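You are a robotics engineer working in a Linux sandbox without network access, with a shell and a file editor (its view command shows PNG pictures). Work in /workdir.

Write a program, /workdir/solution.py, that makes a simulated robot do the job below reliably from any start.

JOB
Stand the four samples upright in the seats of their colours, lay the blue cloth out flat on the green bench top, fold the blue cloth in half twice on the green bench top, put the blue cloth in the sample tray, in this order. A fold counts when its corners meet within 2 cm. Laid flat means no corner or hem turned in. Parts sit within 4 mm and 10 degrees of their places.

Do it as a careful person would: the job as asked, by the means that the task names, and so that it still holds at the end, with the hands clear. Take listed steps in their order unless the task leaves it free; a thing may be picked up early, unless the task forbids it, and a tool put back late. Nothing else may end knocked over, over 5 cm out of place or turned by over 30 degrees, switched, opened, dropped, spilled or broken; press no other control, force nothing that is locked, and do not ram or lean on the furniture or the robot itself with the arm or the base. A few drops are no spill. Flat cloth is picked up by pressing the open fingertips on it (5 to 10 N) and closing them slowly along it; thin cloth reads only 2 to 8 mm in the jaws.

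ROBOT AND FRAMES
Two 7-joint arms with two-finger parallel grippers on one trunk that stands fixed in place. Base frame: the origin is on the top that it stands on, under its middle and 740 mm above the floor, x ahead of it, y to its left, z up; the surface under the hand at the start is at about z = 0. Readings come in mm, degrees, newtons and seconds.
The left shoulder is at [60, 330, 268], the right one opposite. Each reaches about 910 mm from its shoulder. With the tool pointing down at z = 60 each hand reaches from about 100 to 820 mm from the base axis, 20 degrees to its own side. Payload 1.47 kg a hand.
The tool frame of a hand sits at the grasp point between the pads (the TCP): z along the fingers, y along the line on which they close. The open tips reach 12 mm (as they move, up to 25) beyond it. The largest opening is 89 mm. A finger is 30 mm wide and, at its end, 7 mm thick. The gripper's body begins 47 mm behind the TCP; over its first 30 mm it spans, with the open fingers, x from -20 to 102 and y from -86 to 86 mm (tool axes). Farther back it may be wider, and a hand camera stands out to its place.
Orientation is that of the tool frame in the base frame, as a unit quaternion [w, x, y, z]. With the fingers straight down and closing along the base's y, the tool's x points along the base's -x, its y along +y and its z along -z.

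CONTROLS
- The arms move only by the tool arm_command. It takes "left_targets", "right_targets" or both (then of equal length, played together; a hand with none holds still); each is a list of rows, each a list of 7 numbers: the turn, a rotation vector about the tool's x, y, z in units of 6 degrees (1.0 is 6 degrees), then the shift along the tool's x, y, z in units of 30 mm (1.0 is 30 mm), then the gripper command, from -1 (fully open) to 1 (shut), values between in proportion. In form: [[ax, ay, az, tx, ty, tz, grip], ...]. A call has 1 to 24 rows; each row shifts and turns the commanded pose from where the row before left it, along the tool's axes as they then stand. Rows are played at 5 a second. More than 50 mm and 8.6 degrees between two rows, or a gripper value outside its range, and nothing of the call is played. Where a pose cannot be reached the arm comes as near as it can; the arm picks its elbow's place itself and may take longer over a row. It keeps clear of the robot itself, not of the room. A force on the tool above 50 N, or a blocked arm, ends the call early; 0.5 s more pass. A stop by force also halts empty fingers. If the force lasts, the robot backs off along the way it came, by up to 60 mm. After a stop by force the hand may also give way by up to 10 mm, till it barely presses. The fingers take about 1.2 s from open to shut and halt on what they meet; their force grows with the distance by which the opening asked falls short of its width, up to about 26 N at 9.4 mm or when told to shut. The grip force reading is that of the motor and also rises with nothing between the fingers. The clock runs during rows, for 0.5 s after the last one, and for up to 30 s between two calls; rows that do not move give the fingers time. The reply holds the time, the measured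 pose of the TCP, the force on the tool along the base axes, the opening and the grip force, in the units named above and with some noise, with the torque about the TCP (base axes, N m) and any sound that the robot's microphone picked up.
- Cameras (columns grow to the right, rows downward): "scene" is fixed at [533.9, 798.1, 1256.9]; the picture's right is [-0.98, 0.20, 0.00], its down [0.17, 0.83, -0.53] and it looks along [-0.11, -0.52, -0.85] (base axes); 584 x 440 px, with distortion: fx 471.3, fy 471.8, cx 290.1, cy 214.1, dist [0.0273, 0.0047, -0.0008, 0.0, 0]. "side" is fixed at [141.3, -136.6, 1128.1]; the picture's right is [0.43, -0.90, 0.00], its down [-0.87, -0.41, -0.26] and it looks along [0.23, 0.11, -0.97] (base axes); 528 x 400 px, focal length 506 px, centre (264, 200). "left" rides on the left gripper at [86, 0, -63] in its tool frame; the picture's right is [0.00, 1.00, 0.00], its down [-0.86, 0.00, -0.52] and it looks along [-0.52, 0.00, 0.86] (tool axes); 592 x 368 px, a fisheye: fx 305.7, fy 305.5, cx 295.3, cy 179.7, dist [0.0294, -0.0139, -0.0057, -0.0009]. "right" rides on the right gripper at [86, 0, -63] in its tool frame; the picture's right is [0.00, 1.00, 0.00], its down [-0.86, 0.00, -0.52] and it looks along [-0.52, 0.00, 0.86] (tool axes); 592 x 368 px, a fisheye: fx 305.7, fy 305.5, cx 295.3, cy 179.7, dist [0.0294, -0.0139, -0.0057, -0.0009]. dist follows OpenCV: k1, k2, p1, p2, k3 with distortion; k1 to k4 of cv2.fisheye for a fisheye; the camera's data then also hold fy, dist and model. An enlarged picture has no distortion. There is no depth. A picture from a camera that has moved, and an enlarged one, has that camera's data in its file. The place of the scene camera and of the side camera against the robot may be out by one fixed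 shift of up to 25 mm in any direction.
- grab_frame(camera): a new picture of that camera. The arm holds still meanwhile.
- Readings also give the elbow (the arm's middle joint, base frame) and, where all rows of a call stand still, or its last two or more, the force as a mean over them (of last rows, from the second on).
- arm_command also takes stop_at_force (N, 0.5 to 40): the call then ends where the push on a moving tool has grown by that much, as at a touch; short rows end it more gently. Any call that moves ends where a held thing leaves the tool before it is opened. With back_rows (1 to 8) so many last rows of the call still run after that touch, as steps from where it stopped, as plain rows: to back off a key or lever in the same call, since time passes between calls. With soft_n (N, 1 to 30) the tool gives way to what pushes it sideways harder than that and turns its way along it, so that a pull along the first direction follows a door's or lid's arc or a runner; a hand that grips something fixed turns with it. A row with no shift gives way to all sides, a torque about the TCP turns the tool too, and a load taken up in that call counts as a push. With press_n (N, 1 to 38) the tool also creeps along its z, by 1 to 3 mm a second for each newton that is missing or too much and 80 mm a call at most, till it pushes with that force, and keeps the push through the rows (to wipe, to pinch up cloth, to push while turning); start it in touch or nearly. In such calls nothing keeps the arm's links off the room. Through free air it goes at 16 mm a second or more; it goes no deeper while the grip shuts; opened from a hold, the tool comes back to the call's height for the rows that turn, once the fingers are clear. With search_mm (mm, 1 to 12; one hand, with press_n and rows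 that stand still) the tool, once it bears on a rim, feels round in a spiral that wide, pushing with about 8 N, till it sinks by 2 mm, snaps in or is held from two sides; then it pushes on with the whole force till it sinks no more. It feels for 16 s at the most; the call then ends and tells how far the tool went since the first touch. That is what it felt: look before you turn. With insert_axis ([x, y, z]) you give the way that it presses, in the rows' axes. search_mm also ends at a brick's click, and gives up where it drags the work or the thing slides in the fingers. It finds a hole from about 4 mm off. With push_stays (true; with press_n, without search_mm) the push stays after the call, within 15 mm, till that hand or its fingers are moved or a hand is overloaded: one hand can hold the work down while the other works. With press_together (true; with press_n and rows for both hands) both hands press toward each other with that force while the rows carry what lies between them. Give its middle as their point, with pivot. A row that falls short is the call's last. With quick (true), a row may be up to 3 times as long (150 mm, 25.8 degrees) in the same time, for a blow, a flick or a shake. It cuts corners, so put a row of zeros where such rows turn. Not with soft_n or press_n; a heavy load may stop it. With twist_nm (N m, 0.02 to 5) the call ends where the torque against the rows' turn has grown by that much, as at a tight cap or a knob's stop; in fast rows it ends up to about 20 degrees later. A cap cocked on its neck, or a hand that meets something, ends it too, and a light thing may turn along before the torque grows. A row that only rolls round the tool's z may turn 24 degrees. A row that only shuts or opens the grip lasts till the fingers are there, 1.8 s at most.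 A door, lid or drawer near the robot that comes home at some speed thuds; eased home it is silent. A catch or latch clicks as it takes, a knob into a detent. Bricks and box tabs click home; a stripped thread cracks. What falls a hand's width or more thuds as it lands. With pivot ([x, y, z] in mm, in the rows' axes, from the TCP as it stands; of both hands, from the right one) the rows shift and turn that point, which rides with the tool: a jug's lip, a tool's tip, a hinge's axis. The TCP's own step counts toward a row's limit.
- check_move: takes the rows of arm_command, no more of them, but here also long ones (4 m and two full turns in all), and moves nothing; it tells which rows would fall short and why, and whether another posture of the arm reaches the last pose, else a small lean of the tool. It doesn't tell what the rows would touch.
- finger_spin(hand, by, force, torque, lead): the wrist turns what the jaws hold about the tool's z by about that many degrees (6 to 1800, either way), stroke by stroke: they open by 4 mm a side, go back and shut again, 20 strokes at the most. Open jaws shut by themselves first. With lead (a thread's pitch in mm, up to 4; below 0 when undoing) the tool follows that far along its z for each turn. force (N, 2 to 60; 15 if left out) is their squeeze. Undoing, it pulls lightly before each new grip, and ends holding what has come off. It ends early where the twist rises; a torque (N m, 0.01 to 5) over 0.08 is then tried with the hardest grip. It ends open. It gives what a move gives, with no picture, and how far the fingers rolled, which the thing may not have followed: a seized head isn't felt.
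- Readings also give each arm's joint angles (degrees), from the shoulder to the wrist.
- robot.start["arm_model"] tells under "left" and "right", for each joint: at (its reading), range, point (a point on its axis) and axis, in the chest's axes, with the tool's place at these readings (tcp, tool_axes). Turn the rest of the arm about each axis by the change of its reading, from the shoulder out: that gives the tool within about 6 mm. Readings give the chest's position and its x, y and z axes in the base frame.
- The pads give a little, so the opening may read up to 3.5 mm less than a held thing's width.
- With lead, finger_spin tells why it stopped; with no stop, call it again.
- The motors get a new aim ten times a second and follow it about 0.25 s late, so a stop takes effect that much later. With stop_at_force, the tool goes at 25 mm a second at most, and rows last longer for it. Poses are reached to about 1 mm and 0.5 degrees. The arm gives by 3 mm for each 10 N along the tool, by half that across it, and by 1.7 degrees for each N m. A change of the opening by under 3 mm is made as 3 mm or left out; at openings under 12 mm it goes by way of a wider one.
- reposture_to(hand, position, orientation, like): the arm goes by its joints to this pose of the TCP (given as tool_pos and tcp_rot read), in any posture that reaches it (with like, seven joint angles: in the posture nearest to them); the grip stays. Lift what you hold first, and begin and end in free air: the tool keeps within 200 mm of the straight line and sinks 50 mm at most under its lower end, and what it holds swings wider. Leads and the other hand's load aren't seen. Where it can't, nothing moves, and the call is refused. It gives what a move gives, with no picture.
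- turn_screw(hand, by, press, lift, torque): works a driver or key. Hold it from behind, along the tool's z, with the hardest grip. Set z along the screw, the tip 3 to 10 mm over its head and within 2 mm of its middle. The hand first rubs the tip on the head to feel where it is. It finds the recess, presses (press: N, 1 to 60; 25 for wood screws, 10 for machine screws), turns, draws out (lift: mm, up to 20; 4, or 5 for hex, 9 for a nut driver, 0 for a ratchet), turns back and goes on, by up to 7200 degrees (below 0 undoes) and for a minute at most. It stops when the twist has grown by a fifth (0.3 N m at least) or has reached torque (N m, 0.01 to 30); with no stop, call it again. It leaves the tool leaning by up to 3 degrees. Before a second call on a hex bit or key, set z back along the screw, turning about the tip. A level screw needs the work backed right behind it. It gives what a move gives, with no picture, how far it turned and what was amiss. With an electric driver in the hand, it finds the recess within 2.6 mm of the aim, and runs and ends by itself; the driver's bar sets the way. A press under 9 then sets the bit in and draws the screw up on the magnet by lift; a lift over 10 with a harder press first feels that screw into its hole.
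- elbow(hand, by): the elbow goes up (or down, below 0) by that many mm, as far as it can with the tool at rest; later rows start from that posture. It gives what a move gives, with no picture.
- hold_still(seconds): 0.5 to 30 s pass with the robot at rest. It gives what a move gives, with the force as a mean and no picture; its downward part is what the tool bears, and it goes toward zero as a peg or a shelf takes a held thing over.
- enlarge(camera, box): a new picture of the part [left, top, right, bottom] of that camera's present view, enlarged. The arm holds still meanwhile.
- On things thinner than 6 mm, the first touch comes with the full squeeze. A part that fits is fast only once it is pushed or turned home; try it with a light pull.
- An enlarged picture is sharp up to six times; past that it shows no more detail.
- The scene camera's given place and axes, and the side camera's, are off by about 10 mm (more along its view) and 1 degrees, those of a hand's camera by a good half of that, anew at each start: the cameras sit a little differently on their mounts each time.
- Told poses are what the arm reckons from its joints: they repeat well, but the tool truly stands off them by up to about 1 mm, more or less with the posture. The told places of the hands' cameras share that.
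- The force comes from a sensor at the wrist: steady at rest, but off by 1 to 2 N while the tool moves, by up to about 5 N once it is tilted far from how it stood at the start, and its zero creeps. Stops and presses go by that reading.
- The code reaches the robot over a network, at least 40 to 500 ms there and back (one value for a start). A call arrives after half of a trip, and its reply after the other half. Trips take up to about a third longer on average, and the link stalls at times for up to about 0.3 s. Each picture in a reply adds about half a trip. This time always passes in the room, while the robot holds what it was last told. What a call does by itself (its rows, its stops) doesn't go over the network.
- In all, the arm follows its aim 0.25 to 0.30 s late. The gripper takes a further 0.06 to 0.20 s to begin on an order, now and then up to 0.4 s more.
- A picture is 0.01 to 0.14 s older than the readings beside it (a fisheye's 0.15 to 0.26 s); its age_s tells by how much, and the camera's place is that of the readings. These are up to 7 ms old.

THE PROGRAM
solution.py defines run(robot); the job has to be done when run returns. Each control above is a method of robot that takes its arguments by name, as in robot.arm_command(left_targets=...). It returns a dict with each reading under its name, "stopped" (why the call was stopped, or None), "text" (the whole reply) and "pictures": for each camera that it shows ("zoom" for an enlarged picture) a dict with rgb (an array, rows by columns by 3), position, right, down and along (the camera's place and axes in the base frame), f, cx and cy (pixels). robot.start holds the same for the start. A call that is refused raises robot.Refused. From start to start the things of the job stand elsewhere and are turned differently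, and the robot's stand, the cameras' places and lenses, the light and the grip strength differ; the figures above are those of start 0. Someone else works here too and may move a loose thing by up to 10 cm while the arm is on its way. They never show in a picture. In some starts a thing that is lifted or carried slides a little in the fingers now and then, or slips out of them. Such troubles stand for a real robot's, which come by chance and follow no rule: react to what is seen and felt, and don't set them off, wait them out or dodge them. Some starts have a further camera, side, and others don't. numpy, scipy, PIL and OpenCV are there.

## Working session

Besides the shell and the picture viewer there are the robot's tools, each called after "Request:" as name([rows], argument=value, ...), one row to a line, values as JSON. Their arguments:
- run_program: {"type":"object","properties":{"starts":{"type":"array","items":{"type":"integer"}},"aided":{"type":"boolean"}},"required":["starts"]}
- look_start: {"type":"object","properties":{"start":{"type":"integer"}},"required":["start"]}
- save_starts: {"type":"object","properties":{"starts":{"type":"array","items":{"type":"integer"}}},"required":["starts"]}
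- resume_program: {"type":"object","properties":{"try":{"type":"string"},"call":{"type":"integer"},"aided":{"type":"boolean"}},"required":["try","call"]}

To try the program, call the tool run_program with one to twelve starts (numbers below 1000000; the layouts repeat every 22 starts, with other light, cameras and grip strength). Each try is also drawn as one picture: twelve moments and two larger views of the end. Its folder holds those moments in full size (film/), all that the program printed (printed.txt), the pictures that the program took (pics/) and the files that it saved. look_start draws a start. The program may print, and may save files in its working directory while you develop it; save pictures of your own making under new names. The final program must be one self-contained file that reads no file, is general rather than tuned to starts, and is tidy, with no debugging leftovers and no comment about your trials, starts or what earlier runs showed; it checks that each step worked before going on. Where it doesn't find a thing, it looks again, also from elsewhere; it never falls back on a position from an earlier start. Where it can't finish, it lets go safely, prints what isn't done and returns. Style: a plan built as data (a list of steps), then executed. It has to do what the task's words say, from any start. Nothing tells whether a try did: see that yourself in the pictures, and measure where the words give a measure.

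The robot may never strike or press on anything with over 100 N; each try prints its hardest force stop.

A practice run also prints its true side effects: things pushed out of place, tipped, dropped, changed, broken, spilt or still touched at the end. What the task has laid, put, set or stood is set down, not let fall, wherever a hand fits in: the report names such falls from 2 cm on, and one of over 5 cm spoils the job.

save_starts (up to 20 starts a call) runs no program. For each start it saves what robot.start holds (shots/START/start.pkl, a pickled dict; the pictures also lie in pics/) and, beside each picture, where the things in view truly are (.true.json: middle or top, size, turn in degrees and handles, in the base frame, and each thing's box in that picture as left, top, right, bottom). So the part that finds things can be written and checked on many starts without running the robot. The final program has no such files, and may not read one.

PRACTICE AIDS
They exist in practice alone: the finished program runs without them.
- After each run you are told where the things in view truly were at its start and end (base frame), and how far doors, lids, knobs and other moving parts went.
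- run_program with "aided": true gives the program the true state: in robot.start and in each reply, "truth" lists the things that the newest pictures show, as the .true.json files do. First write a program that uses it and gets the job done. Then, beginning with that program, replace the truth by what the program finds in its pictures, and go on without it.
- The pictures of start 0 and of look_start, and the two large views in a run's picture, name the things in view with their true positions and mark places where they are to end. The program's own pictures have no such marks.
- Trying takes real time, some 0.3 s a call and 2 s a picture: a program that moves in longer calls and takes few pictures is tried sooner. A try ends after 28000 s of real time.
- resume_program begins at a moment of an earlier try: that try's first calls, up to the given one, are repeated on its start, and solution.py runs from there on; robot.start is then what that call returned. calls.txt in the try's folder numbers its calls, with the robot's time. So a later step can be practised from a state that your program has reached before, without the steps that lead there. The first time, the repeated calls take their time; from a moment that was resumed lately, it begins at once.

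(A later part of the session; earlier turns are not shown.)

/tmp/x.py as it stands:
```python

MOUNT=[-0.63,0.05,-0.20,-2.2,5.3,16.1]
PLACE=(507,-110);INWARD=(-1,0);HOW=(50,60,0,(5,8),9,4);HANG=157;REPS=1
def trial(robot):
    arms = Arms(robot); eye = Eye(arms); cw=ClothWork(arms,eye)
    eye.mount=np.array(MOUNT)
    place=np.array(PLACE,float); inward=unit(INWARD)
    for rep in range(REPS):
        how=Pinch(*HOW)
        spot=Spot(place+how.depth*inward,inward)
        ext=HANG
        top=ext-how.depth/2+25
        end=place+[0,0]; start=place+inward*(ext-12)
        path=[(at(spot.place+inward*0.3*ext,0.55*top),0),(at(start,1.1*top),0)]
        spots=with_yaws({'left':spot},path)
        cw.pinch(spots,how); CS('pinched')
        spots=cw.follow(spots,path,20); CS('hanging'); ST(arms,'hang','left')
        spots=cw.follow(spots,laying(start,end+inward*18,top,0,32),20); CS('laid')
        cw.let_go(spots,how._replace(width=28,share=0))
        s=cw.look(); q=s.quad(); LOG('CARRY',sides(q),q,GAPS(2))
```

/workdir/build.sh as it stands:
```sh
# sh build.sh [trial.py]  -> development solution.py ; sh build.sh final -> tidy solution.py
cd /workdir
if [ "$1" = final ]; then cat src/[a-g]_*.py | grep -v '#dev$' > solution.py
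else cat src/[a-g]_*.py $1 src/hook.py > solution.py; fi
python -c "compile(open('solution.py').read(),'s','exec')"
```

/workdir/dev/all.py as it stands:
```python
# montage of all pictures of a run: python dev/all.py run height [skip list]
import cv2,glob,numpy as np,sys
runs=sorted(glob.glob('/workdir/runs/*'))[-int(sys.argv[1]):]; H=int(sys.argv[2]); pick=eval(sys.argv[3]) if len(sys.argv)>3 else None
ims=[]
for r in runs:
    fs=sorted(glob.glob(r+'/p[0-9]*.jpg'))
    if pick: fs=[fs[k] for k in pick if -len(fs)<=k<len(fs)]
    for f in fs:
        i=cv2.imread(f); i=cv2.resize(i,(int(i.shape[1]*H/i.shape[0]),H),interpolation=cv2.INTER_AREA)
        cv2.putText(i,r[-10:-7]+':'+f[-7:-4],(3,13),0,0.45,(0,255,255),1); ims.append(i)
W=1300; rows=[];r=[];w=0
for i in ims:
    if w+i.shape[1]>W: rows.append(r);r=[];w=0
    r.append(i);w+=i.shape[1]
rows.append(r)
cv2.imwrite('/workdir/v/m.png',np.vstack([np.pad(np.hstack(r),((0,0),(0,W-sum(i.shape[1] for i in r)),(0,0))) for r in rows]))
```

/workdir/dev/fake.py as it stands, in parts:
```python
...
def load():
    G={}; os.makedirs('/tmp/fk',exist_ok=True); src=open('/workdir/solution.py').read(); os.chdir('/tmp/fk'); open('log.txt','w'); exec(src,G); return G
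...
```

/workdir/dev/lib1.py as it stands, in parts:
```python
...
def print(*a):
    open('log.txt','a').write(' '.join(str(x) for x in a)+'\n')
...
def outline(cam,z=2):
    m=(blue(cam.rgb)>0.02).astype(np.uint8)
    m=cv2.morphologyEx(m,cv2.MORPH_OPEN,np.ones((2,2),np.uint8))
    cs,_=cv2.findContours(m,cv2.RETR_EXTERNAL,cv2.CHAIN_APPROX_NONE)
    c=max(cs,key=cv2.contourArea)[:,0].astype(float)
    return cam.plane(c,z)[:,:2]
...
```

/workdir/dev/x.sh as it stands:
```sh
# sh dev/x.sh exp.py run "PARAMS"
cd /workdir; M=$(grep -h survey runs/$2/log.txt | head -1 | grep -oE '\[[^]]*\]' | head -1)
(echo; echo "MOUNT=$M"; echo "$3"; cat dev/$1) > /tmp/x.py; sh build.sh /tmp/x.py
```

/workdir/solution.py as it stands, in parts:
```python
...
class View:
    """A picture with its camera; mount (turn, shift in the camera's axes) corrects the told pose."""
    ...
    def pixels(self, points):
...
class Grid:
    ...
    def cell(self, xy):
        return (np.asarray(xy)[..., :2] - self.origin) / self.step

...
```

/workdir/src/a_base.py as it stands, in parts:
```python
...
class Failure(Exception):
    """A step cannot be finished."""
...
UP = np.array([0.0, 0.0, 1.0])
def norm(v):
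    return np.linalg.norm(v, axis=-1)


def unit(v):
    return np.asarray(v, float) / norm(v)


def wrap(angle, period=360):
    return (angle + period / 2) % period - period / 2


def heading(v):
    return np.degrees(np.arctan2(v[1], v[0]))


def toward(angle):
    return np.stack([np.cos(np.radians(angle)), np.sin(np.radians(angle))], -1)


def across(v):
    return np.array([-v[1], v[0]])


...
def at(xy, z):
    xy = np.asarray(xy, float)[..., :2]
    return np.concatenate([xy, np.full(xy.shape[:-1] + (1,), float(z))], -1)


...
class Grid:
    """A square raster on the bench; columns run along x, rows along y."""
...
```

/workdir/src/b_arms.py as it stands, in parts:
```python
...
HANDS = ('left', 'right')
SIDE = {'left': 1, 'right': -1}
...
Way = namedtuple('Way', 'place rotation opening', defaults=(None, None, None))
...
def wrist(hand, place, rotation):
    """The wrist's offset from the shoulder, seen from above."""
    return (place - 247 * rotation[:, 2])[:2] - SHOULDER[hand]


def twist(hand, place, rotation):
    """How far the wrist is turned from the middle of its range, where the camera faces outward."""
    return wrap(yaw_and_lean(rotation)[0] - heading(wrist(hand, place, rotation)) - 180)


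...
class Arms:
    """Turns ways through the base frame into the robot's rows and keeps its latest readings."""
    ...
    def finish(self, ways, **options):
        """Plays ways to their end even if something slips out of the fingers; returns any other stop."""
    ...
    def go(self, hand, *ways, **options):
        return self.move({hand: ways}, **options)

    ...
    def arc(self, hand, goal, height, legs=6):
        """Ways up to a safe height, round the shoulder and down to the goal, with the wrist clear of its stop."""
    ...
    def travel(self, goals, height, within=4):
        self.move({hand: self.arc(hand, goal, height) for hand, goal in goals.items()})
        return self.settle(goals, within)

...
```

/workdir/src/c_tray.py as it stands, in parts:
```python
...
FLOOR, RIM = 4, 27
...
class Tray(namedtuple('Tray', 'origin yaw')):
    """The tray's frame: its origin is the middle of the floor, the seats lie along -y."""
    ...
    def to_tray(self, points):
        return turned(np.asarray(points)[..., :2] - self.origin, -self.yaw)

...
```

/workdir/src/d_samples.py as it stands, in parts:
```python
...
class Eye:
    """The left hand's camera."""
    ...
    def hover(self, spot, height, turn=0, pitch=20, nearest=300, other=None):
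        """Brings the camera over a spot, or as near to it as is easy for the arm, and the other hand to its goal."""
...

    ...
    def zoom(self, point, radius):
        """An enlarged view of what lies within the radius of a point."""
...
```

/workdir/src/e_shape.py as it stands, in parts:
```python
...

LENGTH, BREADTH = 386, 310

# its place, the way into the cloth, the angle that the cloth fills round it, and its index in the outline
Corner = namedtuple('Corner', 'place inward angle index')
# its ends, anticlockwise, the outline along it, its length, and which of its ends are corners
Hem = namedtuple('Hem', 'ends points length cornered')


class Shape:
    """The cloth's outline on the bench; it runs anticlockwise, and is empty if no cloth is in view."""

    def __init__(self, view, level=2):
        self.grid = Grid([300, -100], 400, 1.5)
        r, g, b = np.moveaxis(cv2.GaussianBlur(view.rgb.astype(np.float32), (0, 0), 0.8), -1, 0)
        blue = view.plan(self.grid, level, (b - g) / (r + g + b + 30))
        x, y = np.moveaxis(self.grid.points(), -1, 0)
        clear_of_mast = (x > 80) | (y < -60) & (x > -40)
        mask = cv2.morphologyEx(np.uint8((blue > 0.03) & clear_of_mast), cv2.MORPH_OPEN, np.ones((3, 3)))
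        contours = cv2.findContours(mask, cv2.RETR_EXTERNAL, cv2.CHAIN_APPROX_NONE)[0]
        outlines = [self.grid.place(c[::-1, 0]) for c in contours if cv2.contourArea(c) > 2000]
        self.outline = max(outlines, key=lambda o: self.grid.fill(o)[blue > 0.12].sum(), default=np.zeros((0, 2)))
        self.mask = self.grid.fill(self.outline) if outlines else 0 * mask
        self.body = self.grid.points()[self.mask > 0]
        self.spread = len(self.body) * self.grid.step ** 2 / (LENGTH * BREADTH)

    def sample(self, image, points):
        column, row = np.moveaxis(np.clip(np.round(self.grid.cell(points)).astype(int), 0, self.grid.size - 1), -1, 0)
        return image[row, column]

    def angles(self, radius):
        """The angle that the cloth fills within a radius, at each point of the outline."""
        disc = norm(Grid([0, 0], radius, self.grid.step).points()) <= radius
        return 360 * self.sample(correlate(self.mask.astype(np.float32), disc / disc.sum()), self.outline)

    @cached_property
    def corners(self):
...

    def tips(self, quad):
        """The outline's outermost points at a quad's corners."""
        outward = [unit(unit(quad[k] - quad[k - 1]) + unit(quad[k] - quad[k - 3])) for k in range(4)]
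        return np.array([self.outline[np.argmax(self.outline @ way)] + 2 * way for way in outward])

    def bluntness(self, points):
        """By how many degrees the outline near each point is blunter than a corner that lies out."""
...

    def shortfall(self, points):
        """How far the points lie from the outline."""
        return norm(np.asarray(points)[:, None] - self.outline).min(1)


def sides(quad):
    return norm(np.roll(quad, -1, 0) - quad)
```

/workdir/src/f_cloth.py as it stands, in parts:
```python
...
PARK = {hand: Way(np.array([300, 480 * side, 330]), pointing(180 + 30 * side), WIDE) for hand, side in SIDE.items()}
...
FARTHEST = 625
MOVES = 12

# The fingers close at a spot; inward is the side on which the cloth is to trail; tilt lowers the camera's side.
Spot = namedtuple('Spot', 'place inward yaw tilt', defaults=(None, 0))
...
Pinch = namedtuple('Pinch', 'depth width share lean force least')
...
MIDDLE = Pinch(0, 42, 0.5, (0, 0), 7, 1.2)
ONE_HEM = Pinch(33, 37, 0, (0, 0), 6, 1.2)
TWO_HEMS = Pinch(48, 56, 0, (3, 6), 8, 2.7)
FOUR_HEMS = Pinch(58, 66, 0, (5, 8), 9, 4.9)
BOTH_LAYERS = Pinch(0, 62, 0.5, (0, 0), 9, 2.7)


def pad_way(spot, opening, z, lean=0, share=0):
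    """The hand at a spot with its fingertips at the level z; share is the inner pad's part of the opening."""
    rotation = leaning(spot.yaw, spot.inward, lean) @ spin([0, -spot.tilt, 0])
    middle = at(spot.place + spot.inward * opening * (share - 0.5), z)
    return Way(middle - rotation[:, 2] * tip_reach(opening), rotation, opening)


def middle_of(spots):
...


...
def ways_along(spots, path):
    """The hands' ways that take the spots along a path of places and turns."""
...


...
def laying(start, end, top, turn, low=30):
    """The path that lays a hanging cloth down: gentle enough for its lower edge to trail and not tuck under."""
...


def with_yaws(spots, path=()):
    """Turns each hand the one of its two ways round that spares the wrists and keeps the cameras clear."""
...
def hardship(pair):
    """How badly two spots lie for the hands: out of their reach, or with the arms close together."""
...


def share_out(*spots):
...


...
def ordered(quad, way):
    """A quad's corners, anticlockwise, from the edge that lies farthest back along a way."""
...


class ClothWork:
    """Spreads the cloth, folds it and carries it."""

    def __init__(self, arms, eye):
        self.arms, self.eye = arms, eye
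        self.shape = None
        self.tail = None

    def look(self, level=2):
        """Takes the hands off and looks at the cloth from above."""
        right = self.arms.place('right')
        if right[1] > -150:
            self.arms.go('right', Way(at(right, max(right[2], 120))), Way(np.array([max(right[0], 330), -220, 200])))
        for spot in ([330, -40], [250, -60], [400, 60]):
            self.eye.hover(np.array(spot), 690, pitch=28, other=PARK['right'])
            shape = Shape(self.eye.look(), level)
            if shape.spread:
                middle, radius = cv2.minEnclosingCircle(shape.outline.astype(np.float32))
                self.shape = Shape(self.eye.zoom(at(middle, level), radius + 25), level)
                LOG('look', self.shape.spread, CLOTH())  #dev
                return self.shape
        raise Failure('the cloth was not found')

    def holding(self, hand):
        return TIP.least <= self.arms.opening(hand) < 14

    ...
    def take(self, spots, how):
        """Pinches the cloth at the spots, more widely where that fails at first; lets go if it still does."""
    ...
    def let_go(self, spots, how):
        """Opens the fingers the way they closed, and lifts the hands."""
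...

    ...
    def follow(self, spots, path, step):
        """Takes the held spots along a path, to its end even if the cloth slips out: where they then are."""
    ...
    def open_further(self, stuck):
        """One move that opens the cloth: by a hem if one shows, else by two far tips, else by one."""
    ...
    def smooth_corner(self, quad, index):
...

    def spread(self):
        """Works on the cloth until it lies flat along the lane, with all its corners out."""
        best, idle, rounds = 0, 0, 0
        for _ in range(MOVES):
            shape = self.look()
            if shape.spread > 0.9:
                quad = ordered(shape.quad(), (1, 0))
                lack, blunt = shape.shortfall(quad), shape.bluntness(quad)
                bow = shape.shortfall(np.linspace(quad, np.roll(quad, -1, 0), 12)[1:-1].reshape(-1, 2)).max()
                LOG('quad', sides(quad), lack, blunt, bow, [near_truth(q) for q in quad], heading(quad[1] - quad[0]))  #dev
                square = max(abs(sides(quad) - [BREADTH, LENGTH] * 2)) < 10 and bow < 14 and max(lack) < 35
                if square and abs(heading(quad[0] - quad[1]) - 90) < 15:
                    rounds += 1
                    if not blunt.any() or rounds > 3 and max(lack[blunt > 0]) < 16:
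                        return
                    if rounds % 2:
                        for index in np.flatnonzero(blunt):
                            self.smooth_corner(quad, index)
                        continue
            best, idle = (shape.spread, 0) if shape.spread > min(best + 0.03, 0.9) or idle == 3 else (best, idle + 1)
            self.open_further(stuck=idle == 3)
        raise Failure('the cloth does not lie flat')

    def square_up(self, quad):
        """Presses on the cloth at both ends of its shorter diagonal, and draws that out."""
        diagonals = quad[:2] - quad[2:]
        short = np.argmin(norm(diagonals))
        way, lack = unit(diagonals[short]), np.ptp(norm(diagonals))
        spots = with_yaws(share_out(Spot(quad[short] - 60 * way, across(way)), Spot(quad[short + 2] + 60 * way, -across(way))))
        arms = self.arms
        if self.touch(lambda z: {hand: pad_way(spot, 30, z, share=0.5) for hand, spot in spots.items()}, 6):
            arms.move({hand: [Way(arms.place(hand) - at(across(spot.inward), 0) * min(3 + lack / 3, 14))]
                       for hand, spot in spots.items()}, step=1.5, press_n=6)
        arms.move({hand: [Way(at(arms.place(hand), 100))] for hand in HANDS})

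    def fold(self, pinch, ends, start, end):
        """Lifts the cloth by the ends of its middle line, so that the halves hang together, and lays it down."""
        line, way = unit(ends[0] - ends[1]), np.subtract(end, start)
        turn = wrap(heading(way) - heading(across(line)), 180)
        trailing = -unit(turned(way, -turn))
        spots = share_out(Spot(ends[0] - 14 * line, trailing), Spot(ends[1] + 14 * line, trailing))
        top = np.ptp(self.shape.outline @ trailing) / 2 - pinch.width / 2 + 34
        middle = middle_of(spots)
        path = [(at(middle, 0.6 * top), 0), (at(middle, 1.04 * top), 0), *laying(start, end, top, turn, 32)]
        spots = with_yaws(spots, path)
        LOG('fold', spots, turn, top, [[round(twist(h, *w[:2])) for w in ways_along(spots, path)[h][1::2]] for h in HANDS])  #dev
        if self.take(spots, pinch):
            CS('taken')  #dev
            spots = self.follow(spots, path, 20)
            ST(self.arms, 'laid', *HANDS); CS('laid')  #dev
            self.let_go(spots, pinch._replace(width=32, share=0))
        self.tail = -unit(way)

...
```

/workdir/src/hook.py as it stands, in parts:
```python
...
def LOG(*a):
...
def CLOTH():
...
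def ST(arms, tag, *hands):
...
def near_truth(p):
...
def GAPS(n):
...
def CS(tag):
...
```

View /workdir/v/m.png

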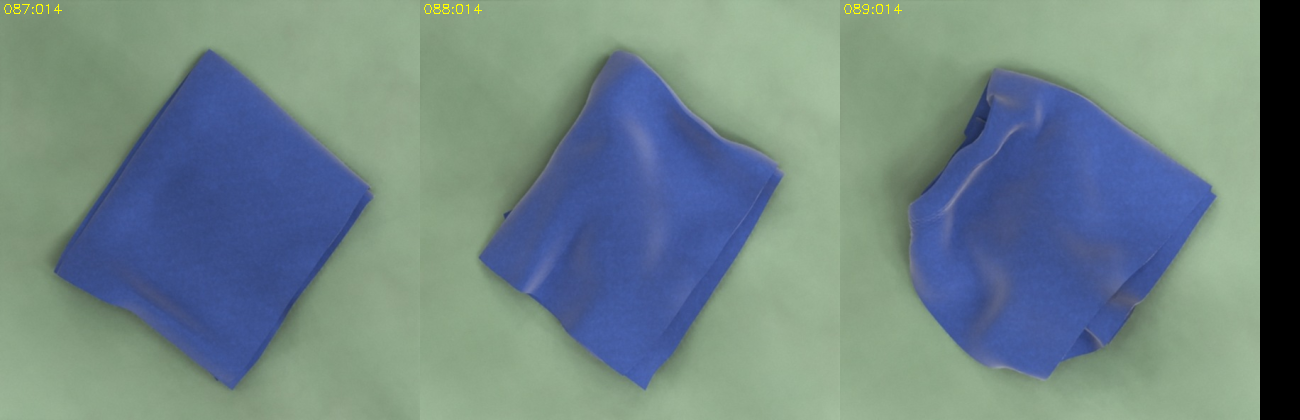

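```bash
cd /workdir && ls shots | tr '\n' ' '; python - <<'EOF'
import cv2,glob,numpy as np,json,pickle
ims=[]
for s in range(22):
    f=glob.glob(f'shots/{s}/pics/*scene.png')
    if not f: continue
    i=cv2.imread(f[0]); i=cv2.resize(i,(216,162),interpolation=cv2.INTER_AREA); cv2.putText(i,str(s),(3,13),0,0.45,(0,255,255),1); ims.append(i)
    T=json.load(open(f[0].replace('.png','.true.json')))
    T=T if isinstance(T,list) else T.get('things',T)
    if s==0: print([t for t in T if 'tray' in t['name']])
while len(ims)%6: ims.append(0*ims[0])
cv2.imwrite('v/m.png',np.vstack([np.hstack(ims[k:k+6]) for k in range(0,len(ims),6)]))
EOF
```

```text
0 1 10 11 12 13 14 15 16 17 18 19 2 20 21 22 23 24 25 26 27 28 29 3 30 31 32 33 34 35 36 37 38 39 4 5 6 7 8 9 [{'name': 'sample tray', 'top': [352.0, 393.0, 4.0], 'size': [226.0, 266.0], 'yaw': -18.0}, {'name': 'sample tray', 'centre': [343.0, 365.0, 14.0], 'size': [232.0, 332.0, 27.0], 'yaw': -18.0, 'tilt': 0, 'foot_top_z': [0.0, 27.0], 'box': [282, 250, 375, 371]}]
```

View /workdir/v/m.png

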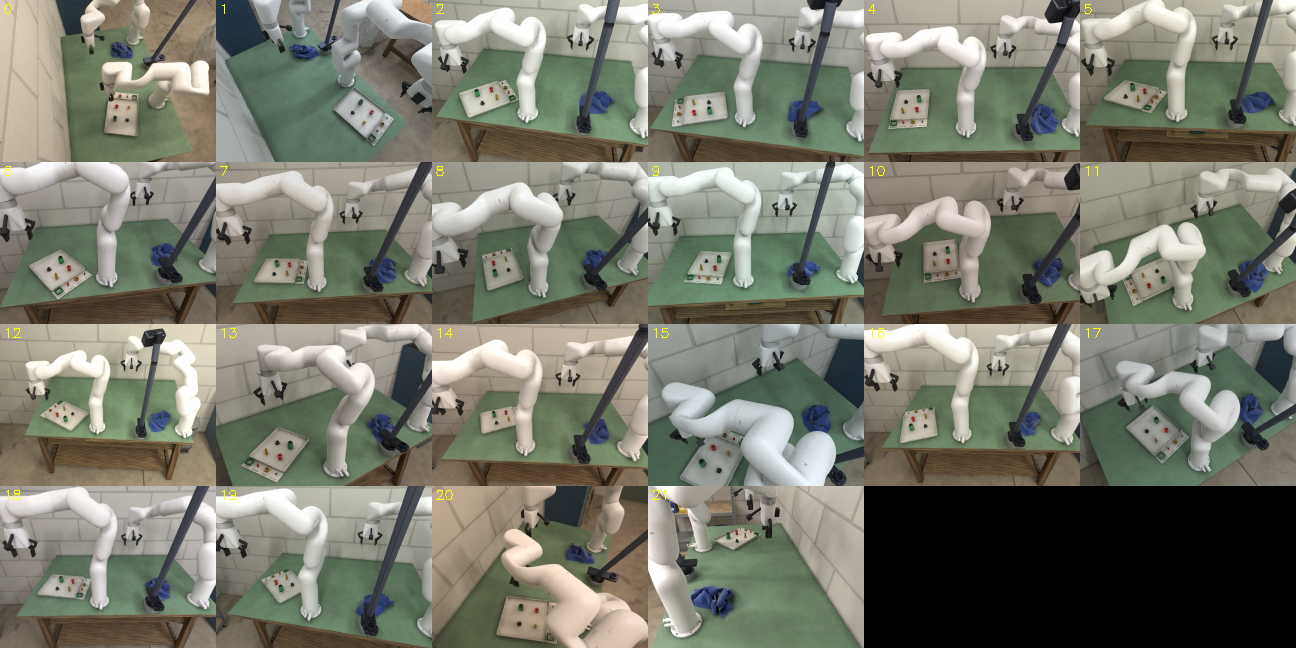

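```bash
cd /workdir && cp -r src dev/src_ctx5 && python - <<'EOF'
s=open('src/e_shape.py').read()
s=s.replace('''Hem = namedtuple('Hem', 'ends points length cornered')

''','''Hem = namedtuple('Hem', 'ends points length cornered')


class Edge(namedtuple('Edge', 'place inward')):
    """The bench's right edge: a place on it, and the way into the bench."""

    def depth(self, points):
        return (points - self.place) @ self.inward

    def beside(self, x, depth):
        along = across(self.inward)
        return self.place + along * (x - self.place[0]) / along[0] + depth * self.inward


def bench_edge(view):
    """The straight line at which the green top ends on the right, or None."""
    grid = Grid([430, -450], 180, 1.5)
    r, g, b = np.moveaxis(cv2.GaussianBlur(view.plan(grid, 0).astype(np.float32), (0, 0), 1), -1, 0)
    green = g - np.maximum(r, b)
    _, labels, sizes, _ = cv2.connectedComponentsWithStats(np.uint8(green > 0.45 * np.percentile(green[-60:], 70)))
    rows = (labels == 1 + np.argmax(sizes[1:, cv2.CC_STAT_AREA])).argmax(0)
    points = grid.place(np.c_[np.arange(grid.size), rows - 0.5])
    fit = cv2.fitLine(points.astype(np.float32), cv2.DIST_L1, 0, 0.01, 0.001)[:, 0].astype(float)
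    edge = Edge(fit[2:], across(fit[:2]) * np.sign(fit[0]))
    straight = np.mean((abs(edge.depth(points)) < 3) & (rows > 0))
    LOG('edge', edge, straight)  #dev
    return edge if straight > 0.55 and edge.inward[1] > 0.97 else None

''')
s=s.replace('''    """The cloth's outline on the bench; it runs anticlockwise, and is empty if no cloth is in view."""

    def __init__(self, view, level=2):
        self.grid = Grid([300, -100], 400, 1.5)''','''    """The cloth's outline on the bench near a place; it runs anticlockwise, and is empty if no cloth is there."""

    def __init__(self, view, near, edge, level):
        self.grid = Grid(near, 400, 1.5)''')
s=s.replace('''        clear_of_mast = (x > 80) | (y < -60) & (x > -40)
        mask = cv2.morphologyEx(np.uint8((blue > 0.03) & clear_of_mast), cv2.MORPH_OPEN, np.ones((3, 3)))''','''        clear_of_mast = (x > 80) | (y < -60) & (x > -40) | (y > 200)
        mask = np.uint8((blue > 0.03) & clear_of_mast & (edge.depth(self.grid.points()) > 0))
        mask = cv2.morphologyEx(mask, cv2.MORPH_OPEN, np.ones((3, 3)))''')
s=s.replace('''    def tips(self, quad):
        """The outline's outermost points at a quad's corners."""
        outward = [unit(unit(quad[k] - quad[k - 1]) + unit(quad[k] - quad[k - 3])) for k in range(4)]
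        return np.array([self.outline[np.argmax(self.outline @ way)] + 2 * way for way in outward])

''','')
s=s.replace('''        return norm(np.asarray(points)[:, None] - self.outline).min(1)

''','''        return norm(np.asarray(points)[:, None] - self.outline).min(1)

    def bow(self, quad):
        """How far a quad's sides stray from the outline, their ends left out."""
        return self.shortfall(np.linspace(quad, np.roll(quad, -1, 0), 12)[1:-1].reshape(-1, 2)).max()

''')
open('src/e_shape.py','w').write(s)

s=open('src/f_cloth.py').read()
s=s.replace('''MOVES = 12
''','''OVERHANG = 29
MOVES = 22

# Where the camera stands to look at the cloth: places to try in turn, its height and its pitch.
Post = namedtuple('Post', 'places height pitch')
OVER_LANE = Post(((330, -40), (250, -60), (400, 60)), 690, 28)
OVER_EDGE = Post(((390, -190), (330, -180), (440, -120)), 560, 38)
''')
s=s.replace('''TWO_HEMS = Pinch(48, 56, 0, (3, 6), 8, 2.7)
FOUR_HEMS = Pinch(58, 66, 0, (5, 8), 9, 4.9)
BOTH_LAYERS = Pinch(0, 62, 0.5, (0, 0), 9, 2.7)
''','''FOUR_HEMS = Pinch(50, 60, 0, (5, 8), 9, 4.9)
''')
s=s.replace('''    middle = at(spot.place + spot.inward * opening * (share - 0.5), z)
    return''','''    closing = at(spot.inward, 0) * np.cos(np.radians(lean)) + UP * np.sin(np.radians(lean))
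    middle = at(spot.place, z) + closing * opening * (share - 0.5)
    return''')
a=s.index("    def look(self, level=2):"); b=s.index("    def holding(self, hand):")
s=s[:a]+'''    def views(self, post):
        """Takes the hands off the cloth, and yields a view from each of a post's places."""
        right = self.arms.place('right')
        if right[1] > -150:
            self.arms.go('right', Way(at(right, max(right[2], 120))), Way(np.array([max(right[0], 330), -220, 200])))
        for place in np.array(post.places):
            self.eye.hover(place, post.height, pitch=post.pitch, other=PARK['right'])
            yield place, self.eye.look()

    def find_edge(self):
        self.edge = next(filter(None, (bench_edge(view) for _, view in self.views(OVER_EDGE))), None)
        if self.edge is None:
            raise Failure("the bench's edge was not found")

    def look(self, post, level=2):
        """Looks at the cloth from above: its shape, or None."""
        for place, view in self.views(post):
            shape = Shape(view, place, self.edge, level)
            if shape.spread:
                middle, radius = cv2.minEnclosingCircle(shape.outline.astype(np.float32))
                self.shape = Shape(self.eye.zoom(at(middle, level), radius + 25), middle, self.edge, level)
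                LOG('look', self.shape.spread, CLOTH())  #dev
                if self.shape.spread:
                    return self.shape
        return None

'''+s[b:]
s=s.replace('''        self.shape = None
        self.tail = None
''','''        self.edge = None
        self.shape = None
        self.tail = None
''')
a=s.index("    def spread(self):"); b=s.index("    def square_up(self, quad):")
sq_end=s.index("    def fold(self, pinch, ends, start, end):")
s=s[:a]+s[b:sq_end]+'''    def spread(self):
        """Works on the cloth until it lies flat and square, with all its corners out."""
        self.tail = None
        best, idle, rounds, squarings = 0, 0, 0, 0
        for _ in range(MOVES):
            shape = self.look(OVER_LANE)
            if shape is None:
                raise Failure('the cloth was not found')
            if shape.spread > 0.9:
                quad = short_side_first(shape.quad())
                lack, blunt, skew = shape.shortfall(quad), shape.bluntness(quad), np.ptp(norm(quad[:2] - quad[2:]))
                LOG('quad', sides(quad), lack, blunt, shape.bow(quad), skew, [near_truth(q) for q in quad])  #dev
                whole = max(abs(sides(quad) - [BREADTH, LENGTH] * 2)) < 10 and shape.bow(quad) < 14 and max(lack) < 35
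                if whole and hardship(spine_spots(quad)) < 60:
                    if not blunt.any() or rounds > 2 and max(lack[blunt > 0]) < 16:
                        if skew < 8 or squarings > 1:
                            return
                        squarings += 1
                        self.square_up(quad)
                        continue
                    rounds += 1
                    if rounds % 2:
                        for index in np.flatnonzero(blunt):
                            self.smooth_corner(quad, index)
                        continue
            best, idle = (shape.spread, 0) if shape.spread > min(best + 0.03, 0.9) or idle == 3 else (best, idle + 1)
            squarings = 0
            self.open_further(stuck=idle == 3)
        raise Failure('the cloth does not lie flat')

    def fold_lengthwise(self):
        """Lifts the cloth by its long middle line, so that the halves hang together, and lays it down again.

        It comes to lie with one end over the bench's edge, where the next fold can take both layers by their faces.
        """
        spots = spine_spots(short_side_first(self.shape.quad()))
        middle, top = middle_of(spots), BREADTH / 2 + 14
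        turn = wrap(heading(self.edge.inward) - heading(spots['left'].place - spots['right'].place))
        start, end = (self.edge.beside(x, HALF - OVERHANG) for x in (300, 490))
        path = [(at(middle, 0.6 * top), 0), (at(middle, 1.1 * top), 0), (at((middle + start) / 2, 1.1 * top), turn / 2),
                *laying(start, end, top, turn, 32)]
        spots = with_yaws(spots, path)
        LOG('fold', turn, [[round(twist(h, *w[:2])) for w in ways_along(spots, path)[h][1::3]] for h in HANDS])  #dev
        if not self.take(spots, MIDDLE):
            raise Failure('the cloth could not be pinched on its middle line')
        self.let_go(self.follow(spots, path, 20), MIDDLE._replace(width=32, share=0))
        self.check_fold(BREADTH / 2 + 2, 2 * HALF - OVERHANG)

    def fold_across(self):
        """Takes the overhanging end by its faces and lays it on the other end."""
        arms = self.arms
        quad = ordered(self.shape.quad(), self.edge.inward)
        near, far = (quad[a] + 67 * unit(quad[b] - quad[a]) for a, b in ((0, 1), (3, 2)))
        way = unit(far - near)
        overhang = 2 * HALF - norm(far - near)
        span = norm(far - near) - overhang + 2 * GAP - 4
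        LOG('across', near, far, overhang)  #dev

        def pose(along, z, lean, opening, share=1):
            return pad_way(Spot(near + (along - GAP) * way, way, heading(way) + 90), opening, z, lean, share)

        ready = (arms.travel({'right': pose(-overhang - 9, 70, 60, 55)}, 150) < 6
                 and not arms.go('right', pose(-overhang - 9, -24, 60, 55), pose(0, -24, 60, 55), pose(0, 2, 60, 55),
                                 stop_at_force=6))
        if ready:
            arms.go('right', *(pose(0, 2, 60, opening) for opening in (45, 35, 25, 15, 5, 0, 0, 0)))
        ST(arms, 'face grip', 'right'); CS('face grip')  #dev
        if not (ready and self.holding('right')):
            arms.go('right', Way(arms.place('right') - at(50 * way, 0), opening=55), pose(-70, 120, 60, 55))
            raise Failure("the cloth's end could not be gripped")
        arms.finish({'right': [pose(part * span, low + rise * span / 2, lean, 0) for part, rise, low, lean in PAGE_TURN]},
                    step=20)
        ST(arms, 'turned', 'right'); CS('turned')  #dev
        arms.finish({'right': [pose(span, 16, -22, 14, 0)]}, rows=4)
        arms.finish({'right': [pose(span + 25, 50, -22, 14, 0), pose(span + 25, 130, -22, 14, 0)]}, step=10)
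        self.check_fold(BREADTH / 2 + 4, HALF)

    def check_fold(self, breadth, length):
        """Fails unless the cloth's outline is a clean rectangle of this size."""
        shape = self.look(OVER_EDGE, 4)
        if shape is None:
            raise Failure('the cloth was not found')
        quad = ordered(shape.quad(), self.edge.inward)
        misfit = sides(quad) - [breadth, length] * 2
        LOG('FOLD', misfit, shape.bow(quad), shape.shortfall(quad), GAPS(1 if length > 300 else 2))  #dev
        if max(abs(misfit)) > 11 or shape.bow(quad) > 11 or max(shape.shortfall(quad)) > 18:
            raise Failure("the fold's corners do not meet")

    def put_in(self, tray):
        """Hangs the folded cloth from its four open hems and lays it on the tray's floor."""
        arms = self.arms
        quad = ordered(self.shape.quad(), -self.edge.inward)
        inward = across(unit(quad[1] - quad[0]))
        hem = (quad[0] + quad[1]) / 2
        top = HALF - FOUR_HEMS.depth / 2 + 25

        def plan(sense, side):
            spot = Spot(hem + FOUR_HEMS.depth * inward, inward, heading(inward) + side)
            back = sense * toward(tray.yaw + 90)
            ends = tray.origin + np.outer((HALF / 2 - 12, 28 - HALF / 2), back)
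            path = laying(*ends, FLOOR + top, heading(back) - heading(inward), FLOOR + 32)
            return spot, path, ways_along({'left': spot}, path)['left']

        def strain(option):
            spot, _, ways = option
            return max(abs(twist('left', *way[:2])) for way in (pad_way(spot, 0, 0), *ways))

        spot, path, ways = min((plan(sense, side) for sense in (1, -1) for side in (90, -90)), key=strain)
        LOG('carry', spot, strain((spot, path, ways)), [norm(wrist('left', *w[:2])) for w in ways])  #dev
        if not self.take({'left': spot}, FOUR_HEMS):
            raise Failure('the folded cloth could not be picked up')
        self.follow({'left': spot}, [(at(spot.place + 0.3 * HALF * inward, 0.55 * top), 0),
                                     (at(hem + (HALF - 12) * inward, 1.1 * top), 0)], 20)
        ST(arms, 'hangs', 'left'); CS('hangs')  #dev
        arms.finish({'left': arms.arc('left', ways[0], top + 80)}, step=25)
        ST(arms, 'carried', 'left'); CS('carried')  #dev
        self.let_go(self.follow({'left': spot}, path, 20), FOUR_HEMS._replace(width=28))
        shape = self.look(Post([tray.origin], 480, 20), FLOOR + 4)
        quad = short_side_first(shape.quad())
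        LOG('TRAY', sides(quad), shape.bow(quad), np.abs(tray.to_tray(shape.outline)).max(0), GAPS(2))  #dev
'''
s=s.replace('''class ClothWork:''','''def short_side_first(quad):
    return np.roll(quad, -np.argmin(sides(quad)), 0)


def spine_spots(quad):
    """Near the ends of the long middle line, and a little toward the half that will lie on top."""
    ends = share_out(*(Spot(end, None) for end in (quad[::2] + quad[1::2]) / 2))
    line = unit(ends['left'].place - ends['right'].place)
    return {hand: Spot(end.place - SIDE[hand] * 20 * line + 4 * across(line), across(line)) for hand, end in ends.items()}


class ClothWork:''')
s=s.replace('''OVERHANG = 29
''','''OVERHANG = 29
GAP = 6
''')
s=s.replace('''FOUR_HEMS = Pinch(50, 60, 0, (5, 8), 9, 4.9)
''','''FOUR_HEMS = Pinch(50, 60, 0, (5, 8), 9, 4.9)

# The fingertips' way in a fold: the part of its span, the height as a part of half that and in mm, and the lean.
# It comes down straight, which keeps the flap curved, so that its free corners do not droop.
PAGE_TURN = ((0.01, 0.1, 6, 60), (0.08, 0.42, 4, 60), (0.26, 0.78, 6, 30), (0.5, 1, 0, 0), (0.88, 0.24, 16, 0), (1, 0, 16, -22))
''')
open('src/f_cloth.py','w').write(s)
s=open('src/e_shape.py').read()
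s=s.replace("LENGTH, BREADTH = 386, 310\n","LENGTH, BREADTH = 386, 310\nHALF = 195\n")
open('src/e_shape.py','w').write(s)
EOF
cat > dev/e49.py <<'EOF'
def trial(robot):
    arms = Arms(robot); eye = Eye(arms); cw=ClothWork(arms,eye)
    eye.mount=np.array(MOUNT)
    cw.find_edge(); cw.spread(); cw.fold_lengthwise(); cw.fold_across()
    cw.put_in(Tray(np.array([95,599.]),-161))
EOF
sh dev/x.sh e49.py 042_start3 ""
```

```text
(no output)
```

Request:
resume_program(try="058_start3", call=113, aided=true)

```text
start 3: the program ran to its end; ended at 326 s after 40 calls; force stops 0; side effects: none; picture: runs/090_start3/film.png
truly, at the start (base frame, mm): green handle middle [58.0, 554.0, 30.0], turned -161.0 degrees; red runner middle [31.0, 646.0, 20.0], turned -161.0 degrees; brass ferrule middle [114.0, 680.0, 27.0], turned -161.0 degrees; black end cap middle [141.0, 589.0, 16.0], turned -161.0 degrees; blue cloth middle [171.0, -41.0, 23.0], its own corners [[192.0, -47.0, 9.0], [187.0, -146.0, 29.0], [211.0, -95.0, 53.0], [71.0, 73.0, 2.0]], 23% lying open; green bench top top [295.0, 245.0, 0.0], turned -90.0 degrees; sample tray top [95.0, 599.0, 4.0], turned -161.0 degrees; sample tray middle [85.0, 627.0, 14.0], turned -161.0 degrees
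truly, at the end (base frame, mm): green handle middle [58.0, 554.0, 30.0], turned -161.0 degrees; red runner middle [31.0, 646.0, 20.0], turned -161.0 degrees; brass ferrule middle [114.0, 680.0, 27.0], turned -161.0 degrees; black end cap middle [141.0, 589.0, 16.0], turned -161.0 degrees; blue cloth middle [417.0, -134.0, 6.0], its own corners [[353.0, -20.0, 1.0], [350.0, -22.0, 1.0], [352.0, -39.0, 25.0], [370.0, -224.0, 2.0]], 28% lying open; green bench top top [295.0, 245.0, 0.0], turned -90.0 degrees; sample tray top [95.0, 599.0, 4.0], turned -161.0 degrees
```

```bash
cd /workdir && cat $(ls -d runs/* | tail -1)/log.txt; python dev/all.py 1 320 "[0,2,4,6,8,10]"
```

```text
#3 edge ([498,-381],[0.01,1.00]) 1.00
#8 look 1.04 (((212,153,1),(204,-160,1),(595,-175,1),(604,138,1)),1.00,7.0)
#8 quad [314,395,316,390] [0.27,5.1,2.1,5.2] [0,0,0,0] 1.85 4.8 (0@4,1@3,2@0,3@3)
#8 fold -88.4 ((62,-34,-50),(147,104,98))
#14 pinched t266 ([229,-9,26],[-1,2,12],2.0) ([581,-20,26],[0,1,6],2.0)
#24 look 0.48 (((353,-17,1),(351,-20,1),(346,-396,-22),(357,-395,-25)),0.49,13.0)
#24 FOLD [0.06,3.4,0.54,-1.39] 1.88 [1.36,0.94,2.0,3.8] ([2.0,3.0,0.00],[11.0,1.00,-3.0])
#24 across [413,-380] [416,-18.5] 28.4
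#27 face grip t303 ([412,-408,15],[-1,0,1],2.0)
#27    face grip [[353,-19,1],[351,-22,1],[352,-393,-22],[357,-397,-25]]
#28   TEXT right hand out of reach, approached as far as the arm can: row 17 (row 17: the arm would meet the other arm; short by 5.0 mm and 2.0 degrees)
#29 turned t313 ([416,-35,40],[0,0,-2],2.0)
#29    turned [[353,-20,1],[351,-25,1],[352,-61,18],[370,-223,2]]
#32   TEXT right hand out of reach, approached as far as the arm can: row 4 (row 4: the arm would meet the other arm; short by 27.0 mm and 0.0 degrees)
#33   TEXT right hand out of reach, approached as far as the arm can: row 1 (row 1: the arm would meet the other arm; short by 23.0 mm and 0.0 degrees)
#34   TEXT right hand out of reach, approached as far as the arm can: row 1 (row 1: the arm would meet the other arm; short by 24.0 mm and 2.0 degrees)
#35   TEXT right hand out of reach, approached as far as the arm can: row 1 (row 1: the arm would meet the other arm; short by 25.0 mm and 2.0 degrees)
#36   TEXT right hand out of reach, approached as far as the arm can: row 1 (row 1: the arm would meet the other arm; short by 25.0 mm and 2.0 degrees)
#40 look 0.21 (((353,-20,1),(350,-22,1),(352,-39,25),(370,-224,2)),0.28,34.0)
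#40 FOLD [14.2,-58.2,7.8,65.0] 45.3 [11.3,1.59,0.62,10.2] [4,31,205,29,203,187]
#40 CRASH Traceback (most recent call last):
  File "solution.py", line 1340, in run
    try: _run(_Proxy(robot))
         ~~~~^^^^^^^^^^^^^^^
  File "solution.py", line 1293, in trial
    cw.find_edge(); cw.spread(); cw.fold_lengthwise(); cw.fold_across()
                                                       ~~~~~~~~~~~~~~^^
  File "solution.py", line 1242, in fold_across
    self.check_fold(BREADTH / 2 + 4, HALF)
    ~~~~~~~~~~~~~~~^^^^^^^^^^^^^^^^^^^^^^^
  File "solution.py", line 1253, in check_fold
    raise Failure("the fold's corners do not meet")
<run_path>.Failure: the fold's corners do not meet

#40 END real 170
```

View /workdir/v/m.png

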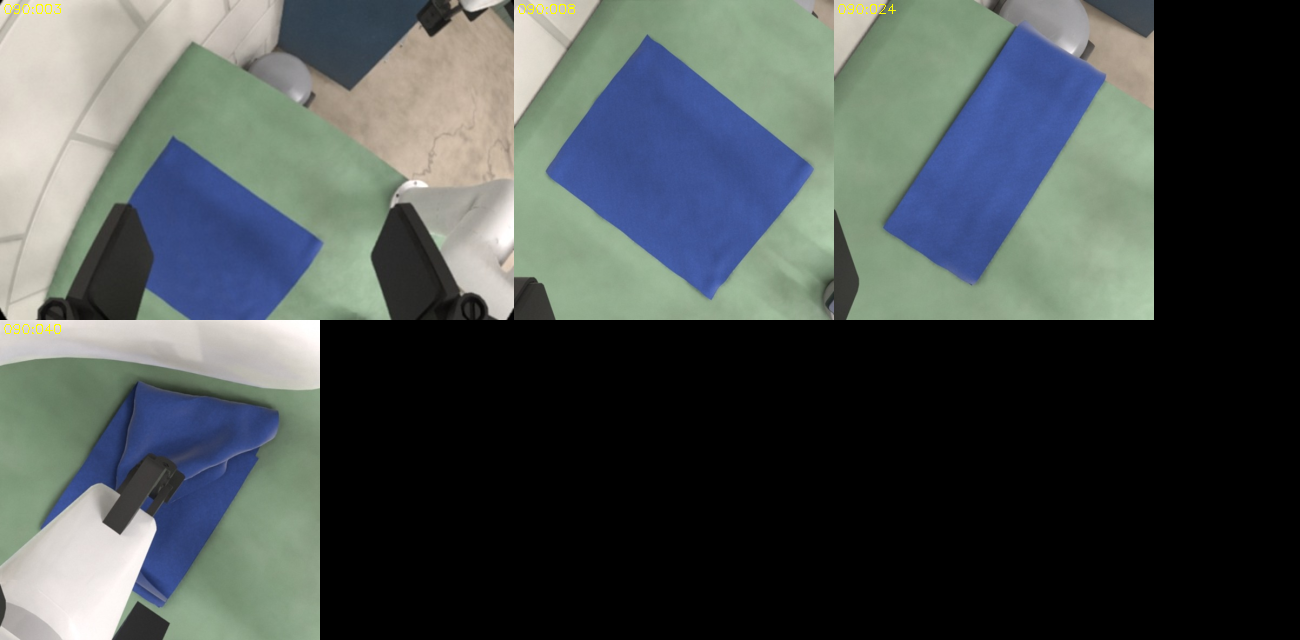

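```bash
cd /workdir && grep MOUNT= solution.py | head -1; cat > /tmp/t.py <<'EOF'
import sys,pickle,glob
exec(open('/workdir/solution.py').read())
LOG=print
for f in ['p003','p006','p022']:
    fs=glob.glob('/workdir/runs/090_start3/%s.pkl'%f)
    if not fs: continue
    d=pickle.load(open(fs[0],'rb')); v=View(d['pic'],np.array(MOUNT))
    print(f,v.eye.round(),v.axes[:,2].round(2))
    for x in (200,300,400,500,600,660):
        ys=np.arange(-395,-355,2.); uv=v.pixels(at(np.c_[np.full_like(ys,x),ys],0)).astype(np.float32)
        p=cv2.remap(v.rgb,uv[None,:,0],uv[None,:,1],cv2.INTER_LINEAR)[0].astype(int)
        print(x,(p[:,1]-np.maximum(p[:,0],p[:,2])).tolist())
d=pickle.load(open('/workdir/runs/090_start3/p003.pkl','rb')); v=View(d['pic'],np.array(MOUNT))
g=Grid([400,-350],380,1.2); im=v.plan(g,0).copy()
for a,b in (((-100,-375),(690,-375)),((690,-375),(690,300))): cv2.line(im,tuple(g.cell(np.array(a)).astype(int).tolist()),tuple(g.cell(np.array(b)).astype(int).tolist()),(255,0,0),1)
for c in d['truth']['blue cloth']['own_corners']: cv2.circle(im,tuple(g.cell(np.array(c)).astype(int).tolist()),3,(255,255,0),1)
cv2.imwrite('/workdir/v/m.png',im[::-1,:,::-1])
print(d['truth'].keys())
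EOF
python /tmp/t.py; ls runs/090_start3/*.pkl; python - <<'EOF'
import json,glob
T=json.load(open(glob.glob('/workdir/shots/3/pics/*scene.true.json')[0])); print([t for t in T if 'bench' in t['name']])
EOF
```

```text
MOUNT=[-0.63,0.05,-0.20,-2.2,5.3,16.1]
p003 [ 391. -187.  542.] [ 0.06 -0.09 -0.99]
200 [-16, -16, -16, -16, -15, -12, -5, 4, 13, 20, 22, 20, 20, 20, 20, 20, 20, 21, 21, 21]
300 [-14, -13, -13, -15, -14, -11, -5, 4, 15, 21, 24, 22, 23, 23, 23, 23, 22, 21, 21, 21]
400 [-2, -2, -2, -2, -1, 1, 7, 13, 18, 21, 24, 23, 22, 23, 23, 23, 23, 23, 24, 24]
500 [-1, 0, -1, 0, 0, 2, 6, 11, 17, 21, 23, 22, 22, 24, 24, 24, 24, 25, 25, 25]
600 [-7, -8, -8, -7, -7, -4, 1, 9, 17, 22, 24, 24, 24, 25, 25, 25, 25, 24, 25, 24]
660 [-8, -8, -8, -8, -8, -5, 0, 8, 16, 22, 25, 25, 25, 24, 26, 25, 25, 25, 25, 25]
p006 [329. -33. 673.] [-0.04  0.05 -1.  ]
200 [-15, -15, -15, -15, -12, -9, -6, 2, 9, 17, 20, 22, 22, 22, 22, 21, 21, 22, 22, 22]
300 [-15, -14, -14, -13, -11, -8, -1, 7, 14, 18, 22, 23, 23, 23, 22, 22, 22, 22, 22, 22]
400 [-2, -3, -3, -3, -1, 1, 5, 11, 16, 19, 22, 22, 23, 23, 23, 23, 24, 25, 24, 24]
500 [0, 0, -1, 0, 1, 3, 6, 12, 17, 22, 24, 25, 24, 25, 25, 25, 26, 26, 26, 27]
600 [0, 0, 0, 0, 0, 0, 0, 0, 0, 0, 0, 0, 0, 0, 0, 0, 0, 0, 0, 0]
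660 [0, 0, 0, 0, 0, 0, 0, 0, 0, 0, 0, 0, 0, 0, 0, 0, 0, 0, 0, 0]
p022 [ 391. -187.  544.] [ 0.06 -0.09 -0.99]
200 [-14, -15, -14, -15, -14, -12, -6, 2, 10, 16, 19, 20, 21, 19, 19, 18, 18, 19, 19, 19]
300 [-13, -13, -13, -13, -12, -11, -5, 6, 13, 18, 22, 23, 22, 22, 23, 22, 21, 19, 20, 20]
400 [-2, -5, -12, -24, -35, -44, -49, -53, -56, -58, -58, -57, -56, -57, -56, -55, -55, -54, -53, -54]
500 [-18, -23, -27, -31, -36, -41, -44, -49, -53, -54, -56, -57, -58, -56, -57, -57, -57, -57, -57, -57]
600 [-5, -6, -6, -7, -6, -5, 0, 7, 15, 20, 22, 24, 24, 25, 25, 24, 24, 23, 22, 22]
660 [-8, -9, -8, -7, -7, -5, -1, 7, 14, 19, 21, 21, 22, 23, 22, 23, 23, 23, 23, 23]
dict_keys(['green handle', 'red runner', 'brass ferrule', 'black end cap', 'blue cloth'])
runs/090_start3/p003.pkl
runs/090_start3/p006.pkl
runs/090_start3/p008.pkl
runs/090_start3/p022.pkl
runs/090_start3/p024.pkl
runs/090_start3/p038.pkl
runs/090_start3/p040.pklTraceback (most recent call last):
  File "<stdin>", line 2, in <module>
TypeError: string indices must be integers, not 'str'
```

View /workdir/v/m.png

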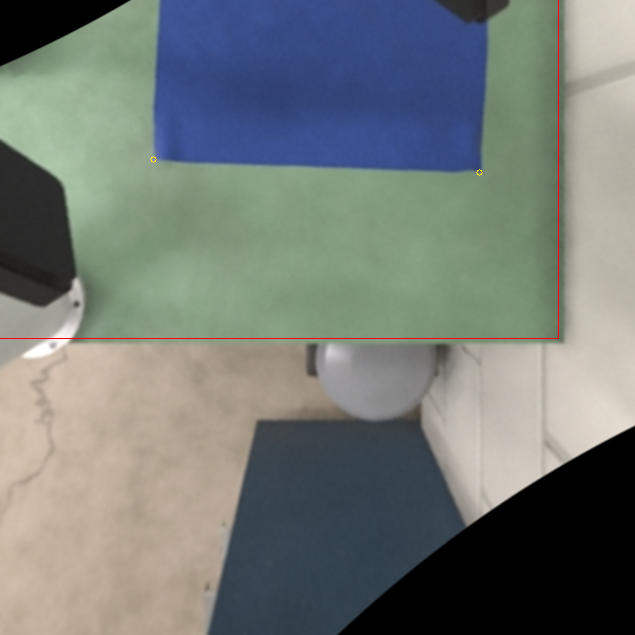

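```bash
cd /workdir && python - <<'EOF'
s=open('src/f_cloth.py').read()
s=s.replace("OVERHANG = 29\nGAP = 6","OVERHANG = 25\nGAP = 3")
a=s.index("        ready = (arms.travel("); b=s.index("        ST(arms, 'face grip'")
s=s[:a]+'''        ready = (arms.travel({'right': pose(-overhang - 12, 60, 60, 78), 'left': PARK['left']}, 150) < 6
                 and not arms.go('right', pose(-overhang - 12, -42, 60, 78), pose(0, -42, 60, 78), pose(0, -20, 60, 60),
                                 pose(0, 2, 60, 55), stop_at_force=6))
        if ready:
            arms.go('right', *(pose(0, 2, 60, opening) for opening in (45, 35, 25, 15, 5, 0, 0, 0)))
'''+s[b:]
open('src/f_cloth.py','w').write(s)
EOF
sh dev/x.sh e49.py 042_start3 ""
```

```text
(no output)
```

Request:
resume_program(try="058_start3", call=113, aided=true)

```text
start 3: the program ran to its end; ended at 367 s after 54 calls; force stops 0; side effects: none; picture: runs/091_start3/film.png
truly, at the start (base frame, mm): green handle middle [58.0, 554.0, 30.0], turned -161.0 degrees; red runner middle [31.0, 646.0, 20.0], turned -161.0 degrees; brass ferrule middle [114.0, 680.0, 27.0], turned -161.0 degrees; black end cap middle [141.0, 589.0, 16.0], turned -161.0 degrees; blue cloth middle [171.0, -41.0, 23.0], its own corners [[192.0, -47.0, 9.0], [187.0, -146.0, 29.0], [211.0, -95.0, 53.0], [71.0, 73.0, 2.0]], 23% lying open; green bench top top [295.0, 245.0, 0.0], turned -90.0 degrees; sample tray top [95.0, 599.0, 4.0], turned -161.0 degrees; sample tray middle [85.0, 627.0, 14.0], turned -161.0 degrees
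truly, at the end (base frame, mm): green handle middle [44.0, 586.0, 17.0], turned -161.0 degrees; red runner middle [24.0, 675.0, 20.0], turned -178.0 degrees; brass ferrule middle [109.0, 696.0, 27.0], turned -166.0 degrees; black end cap middle [132.0, 602.0, 16.0], turned -165.0 degrees; blue cloth middle [83.0, 608.0, 17.0], its own corners [[-5.0, 667.0, 5.0], [-7.0, 662.0, 8.0], [-9.0, 667.0, 14.0], [6.0, 667.0, 36.0]], 23% lying open; green bench top top [295.0, 245.0, 0.0], turned -90.0 degrees; sample tray top [95.0, 599.0, 4.0], turned -161.0 degrees; sample tray middle [85.0, 627.0, 14.0], turned -161.0 degrees
```

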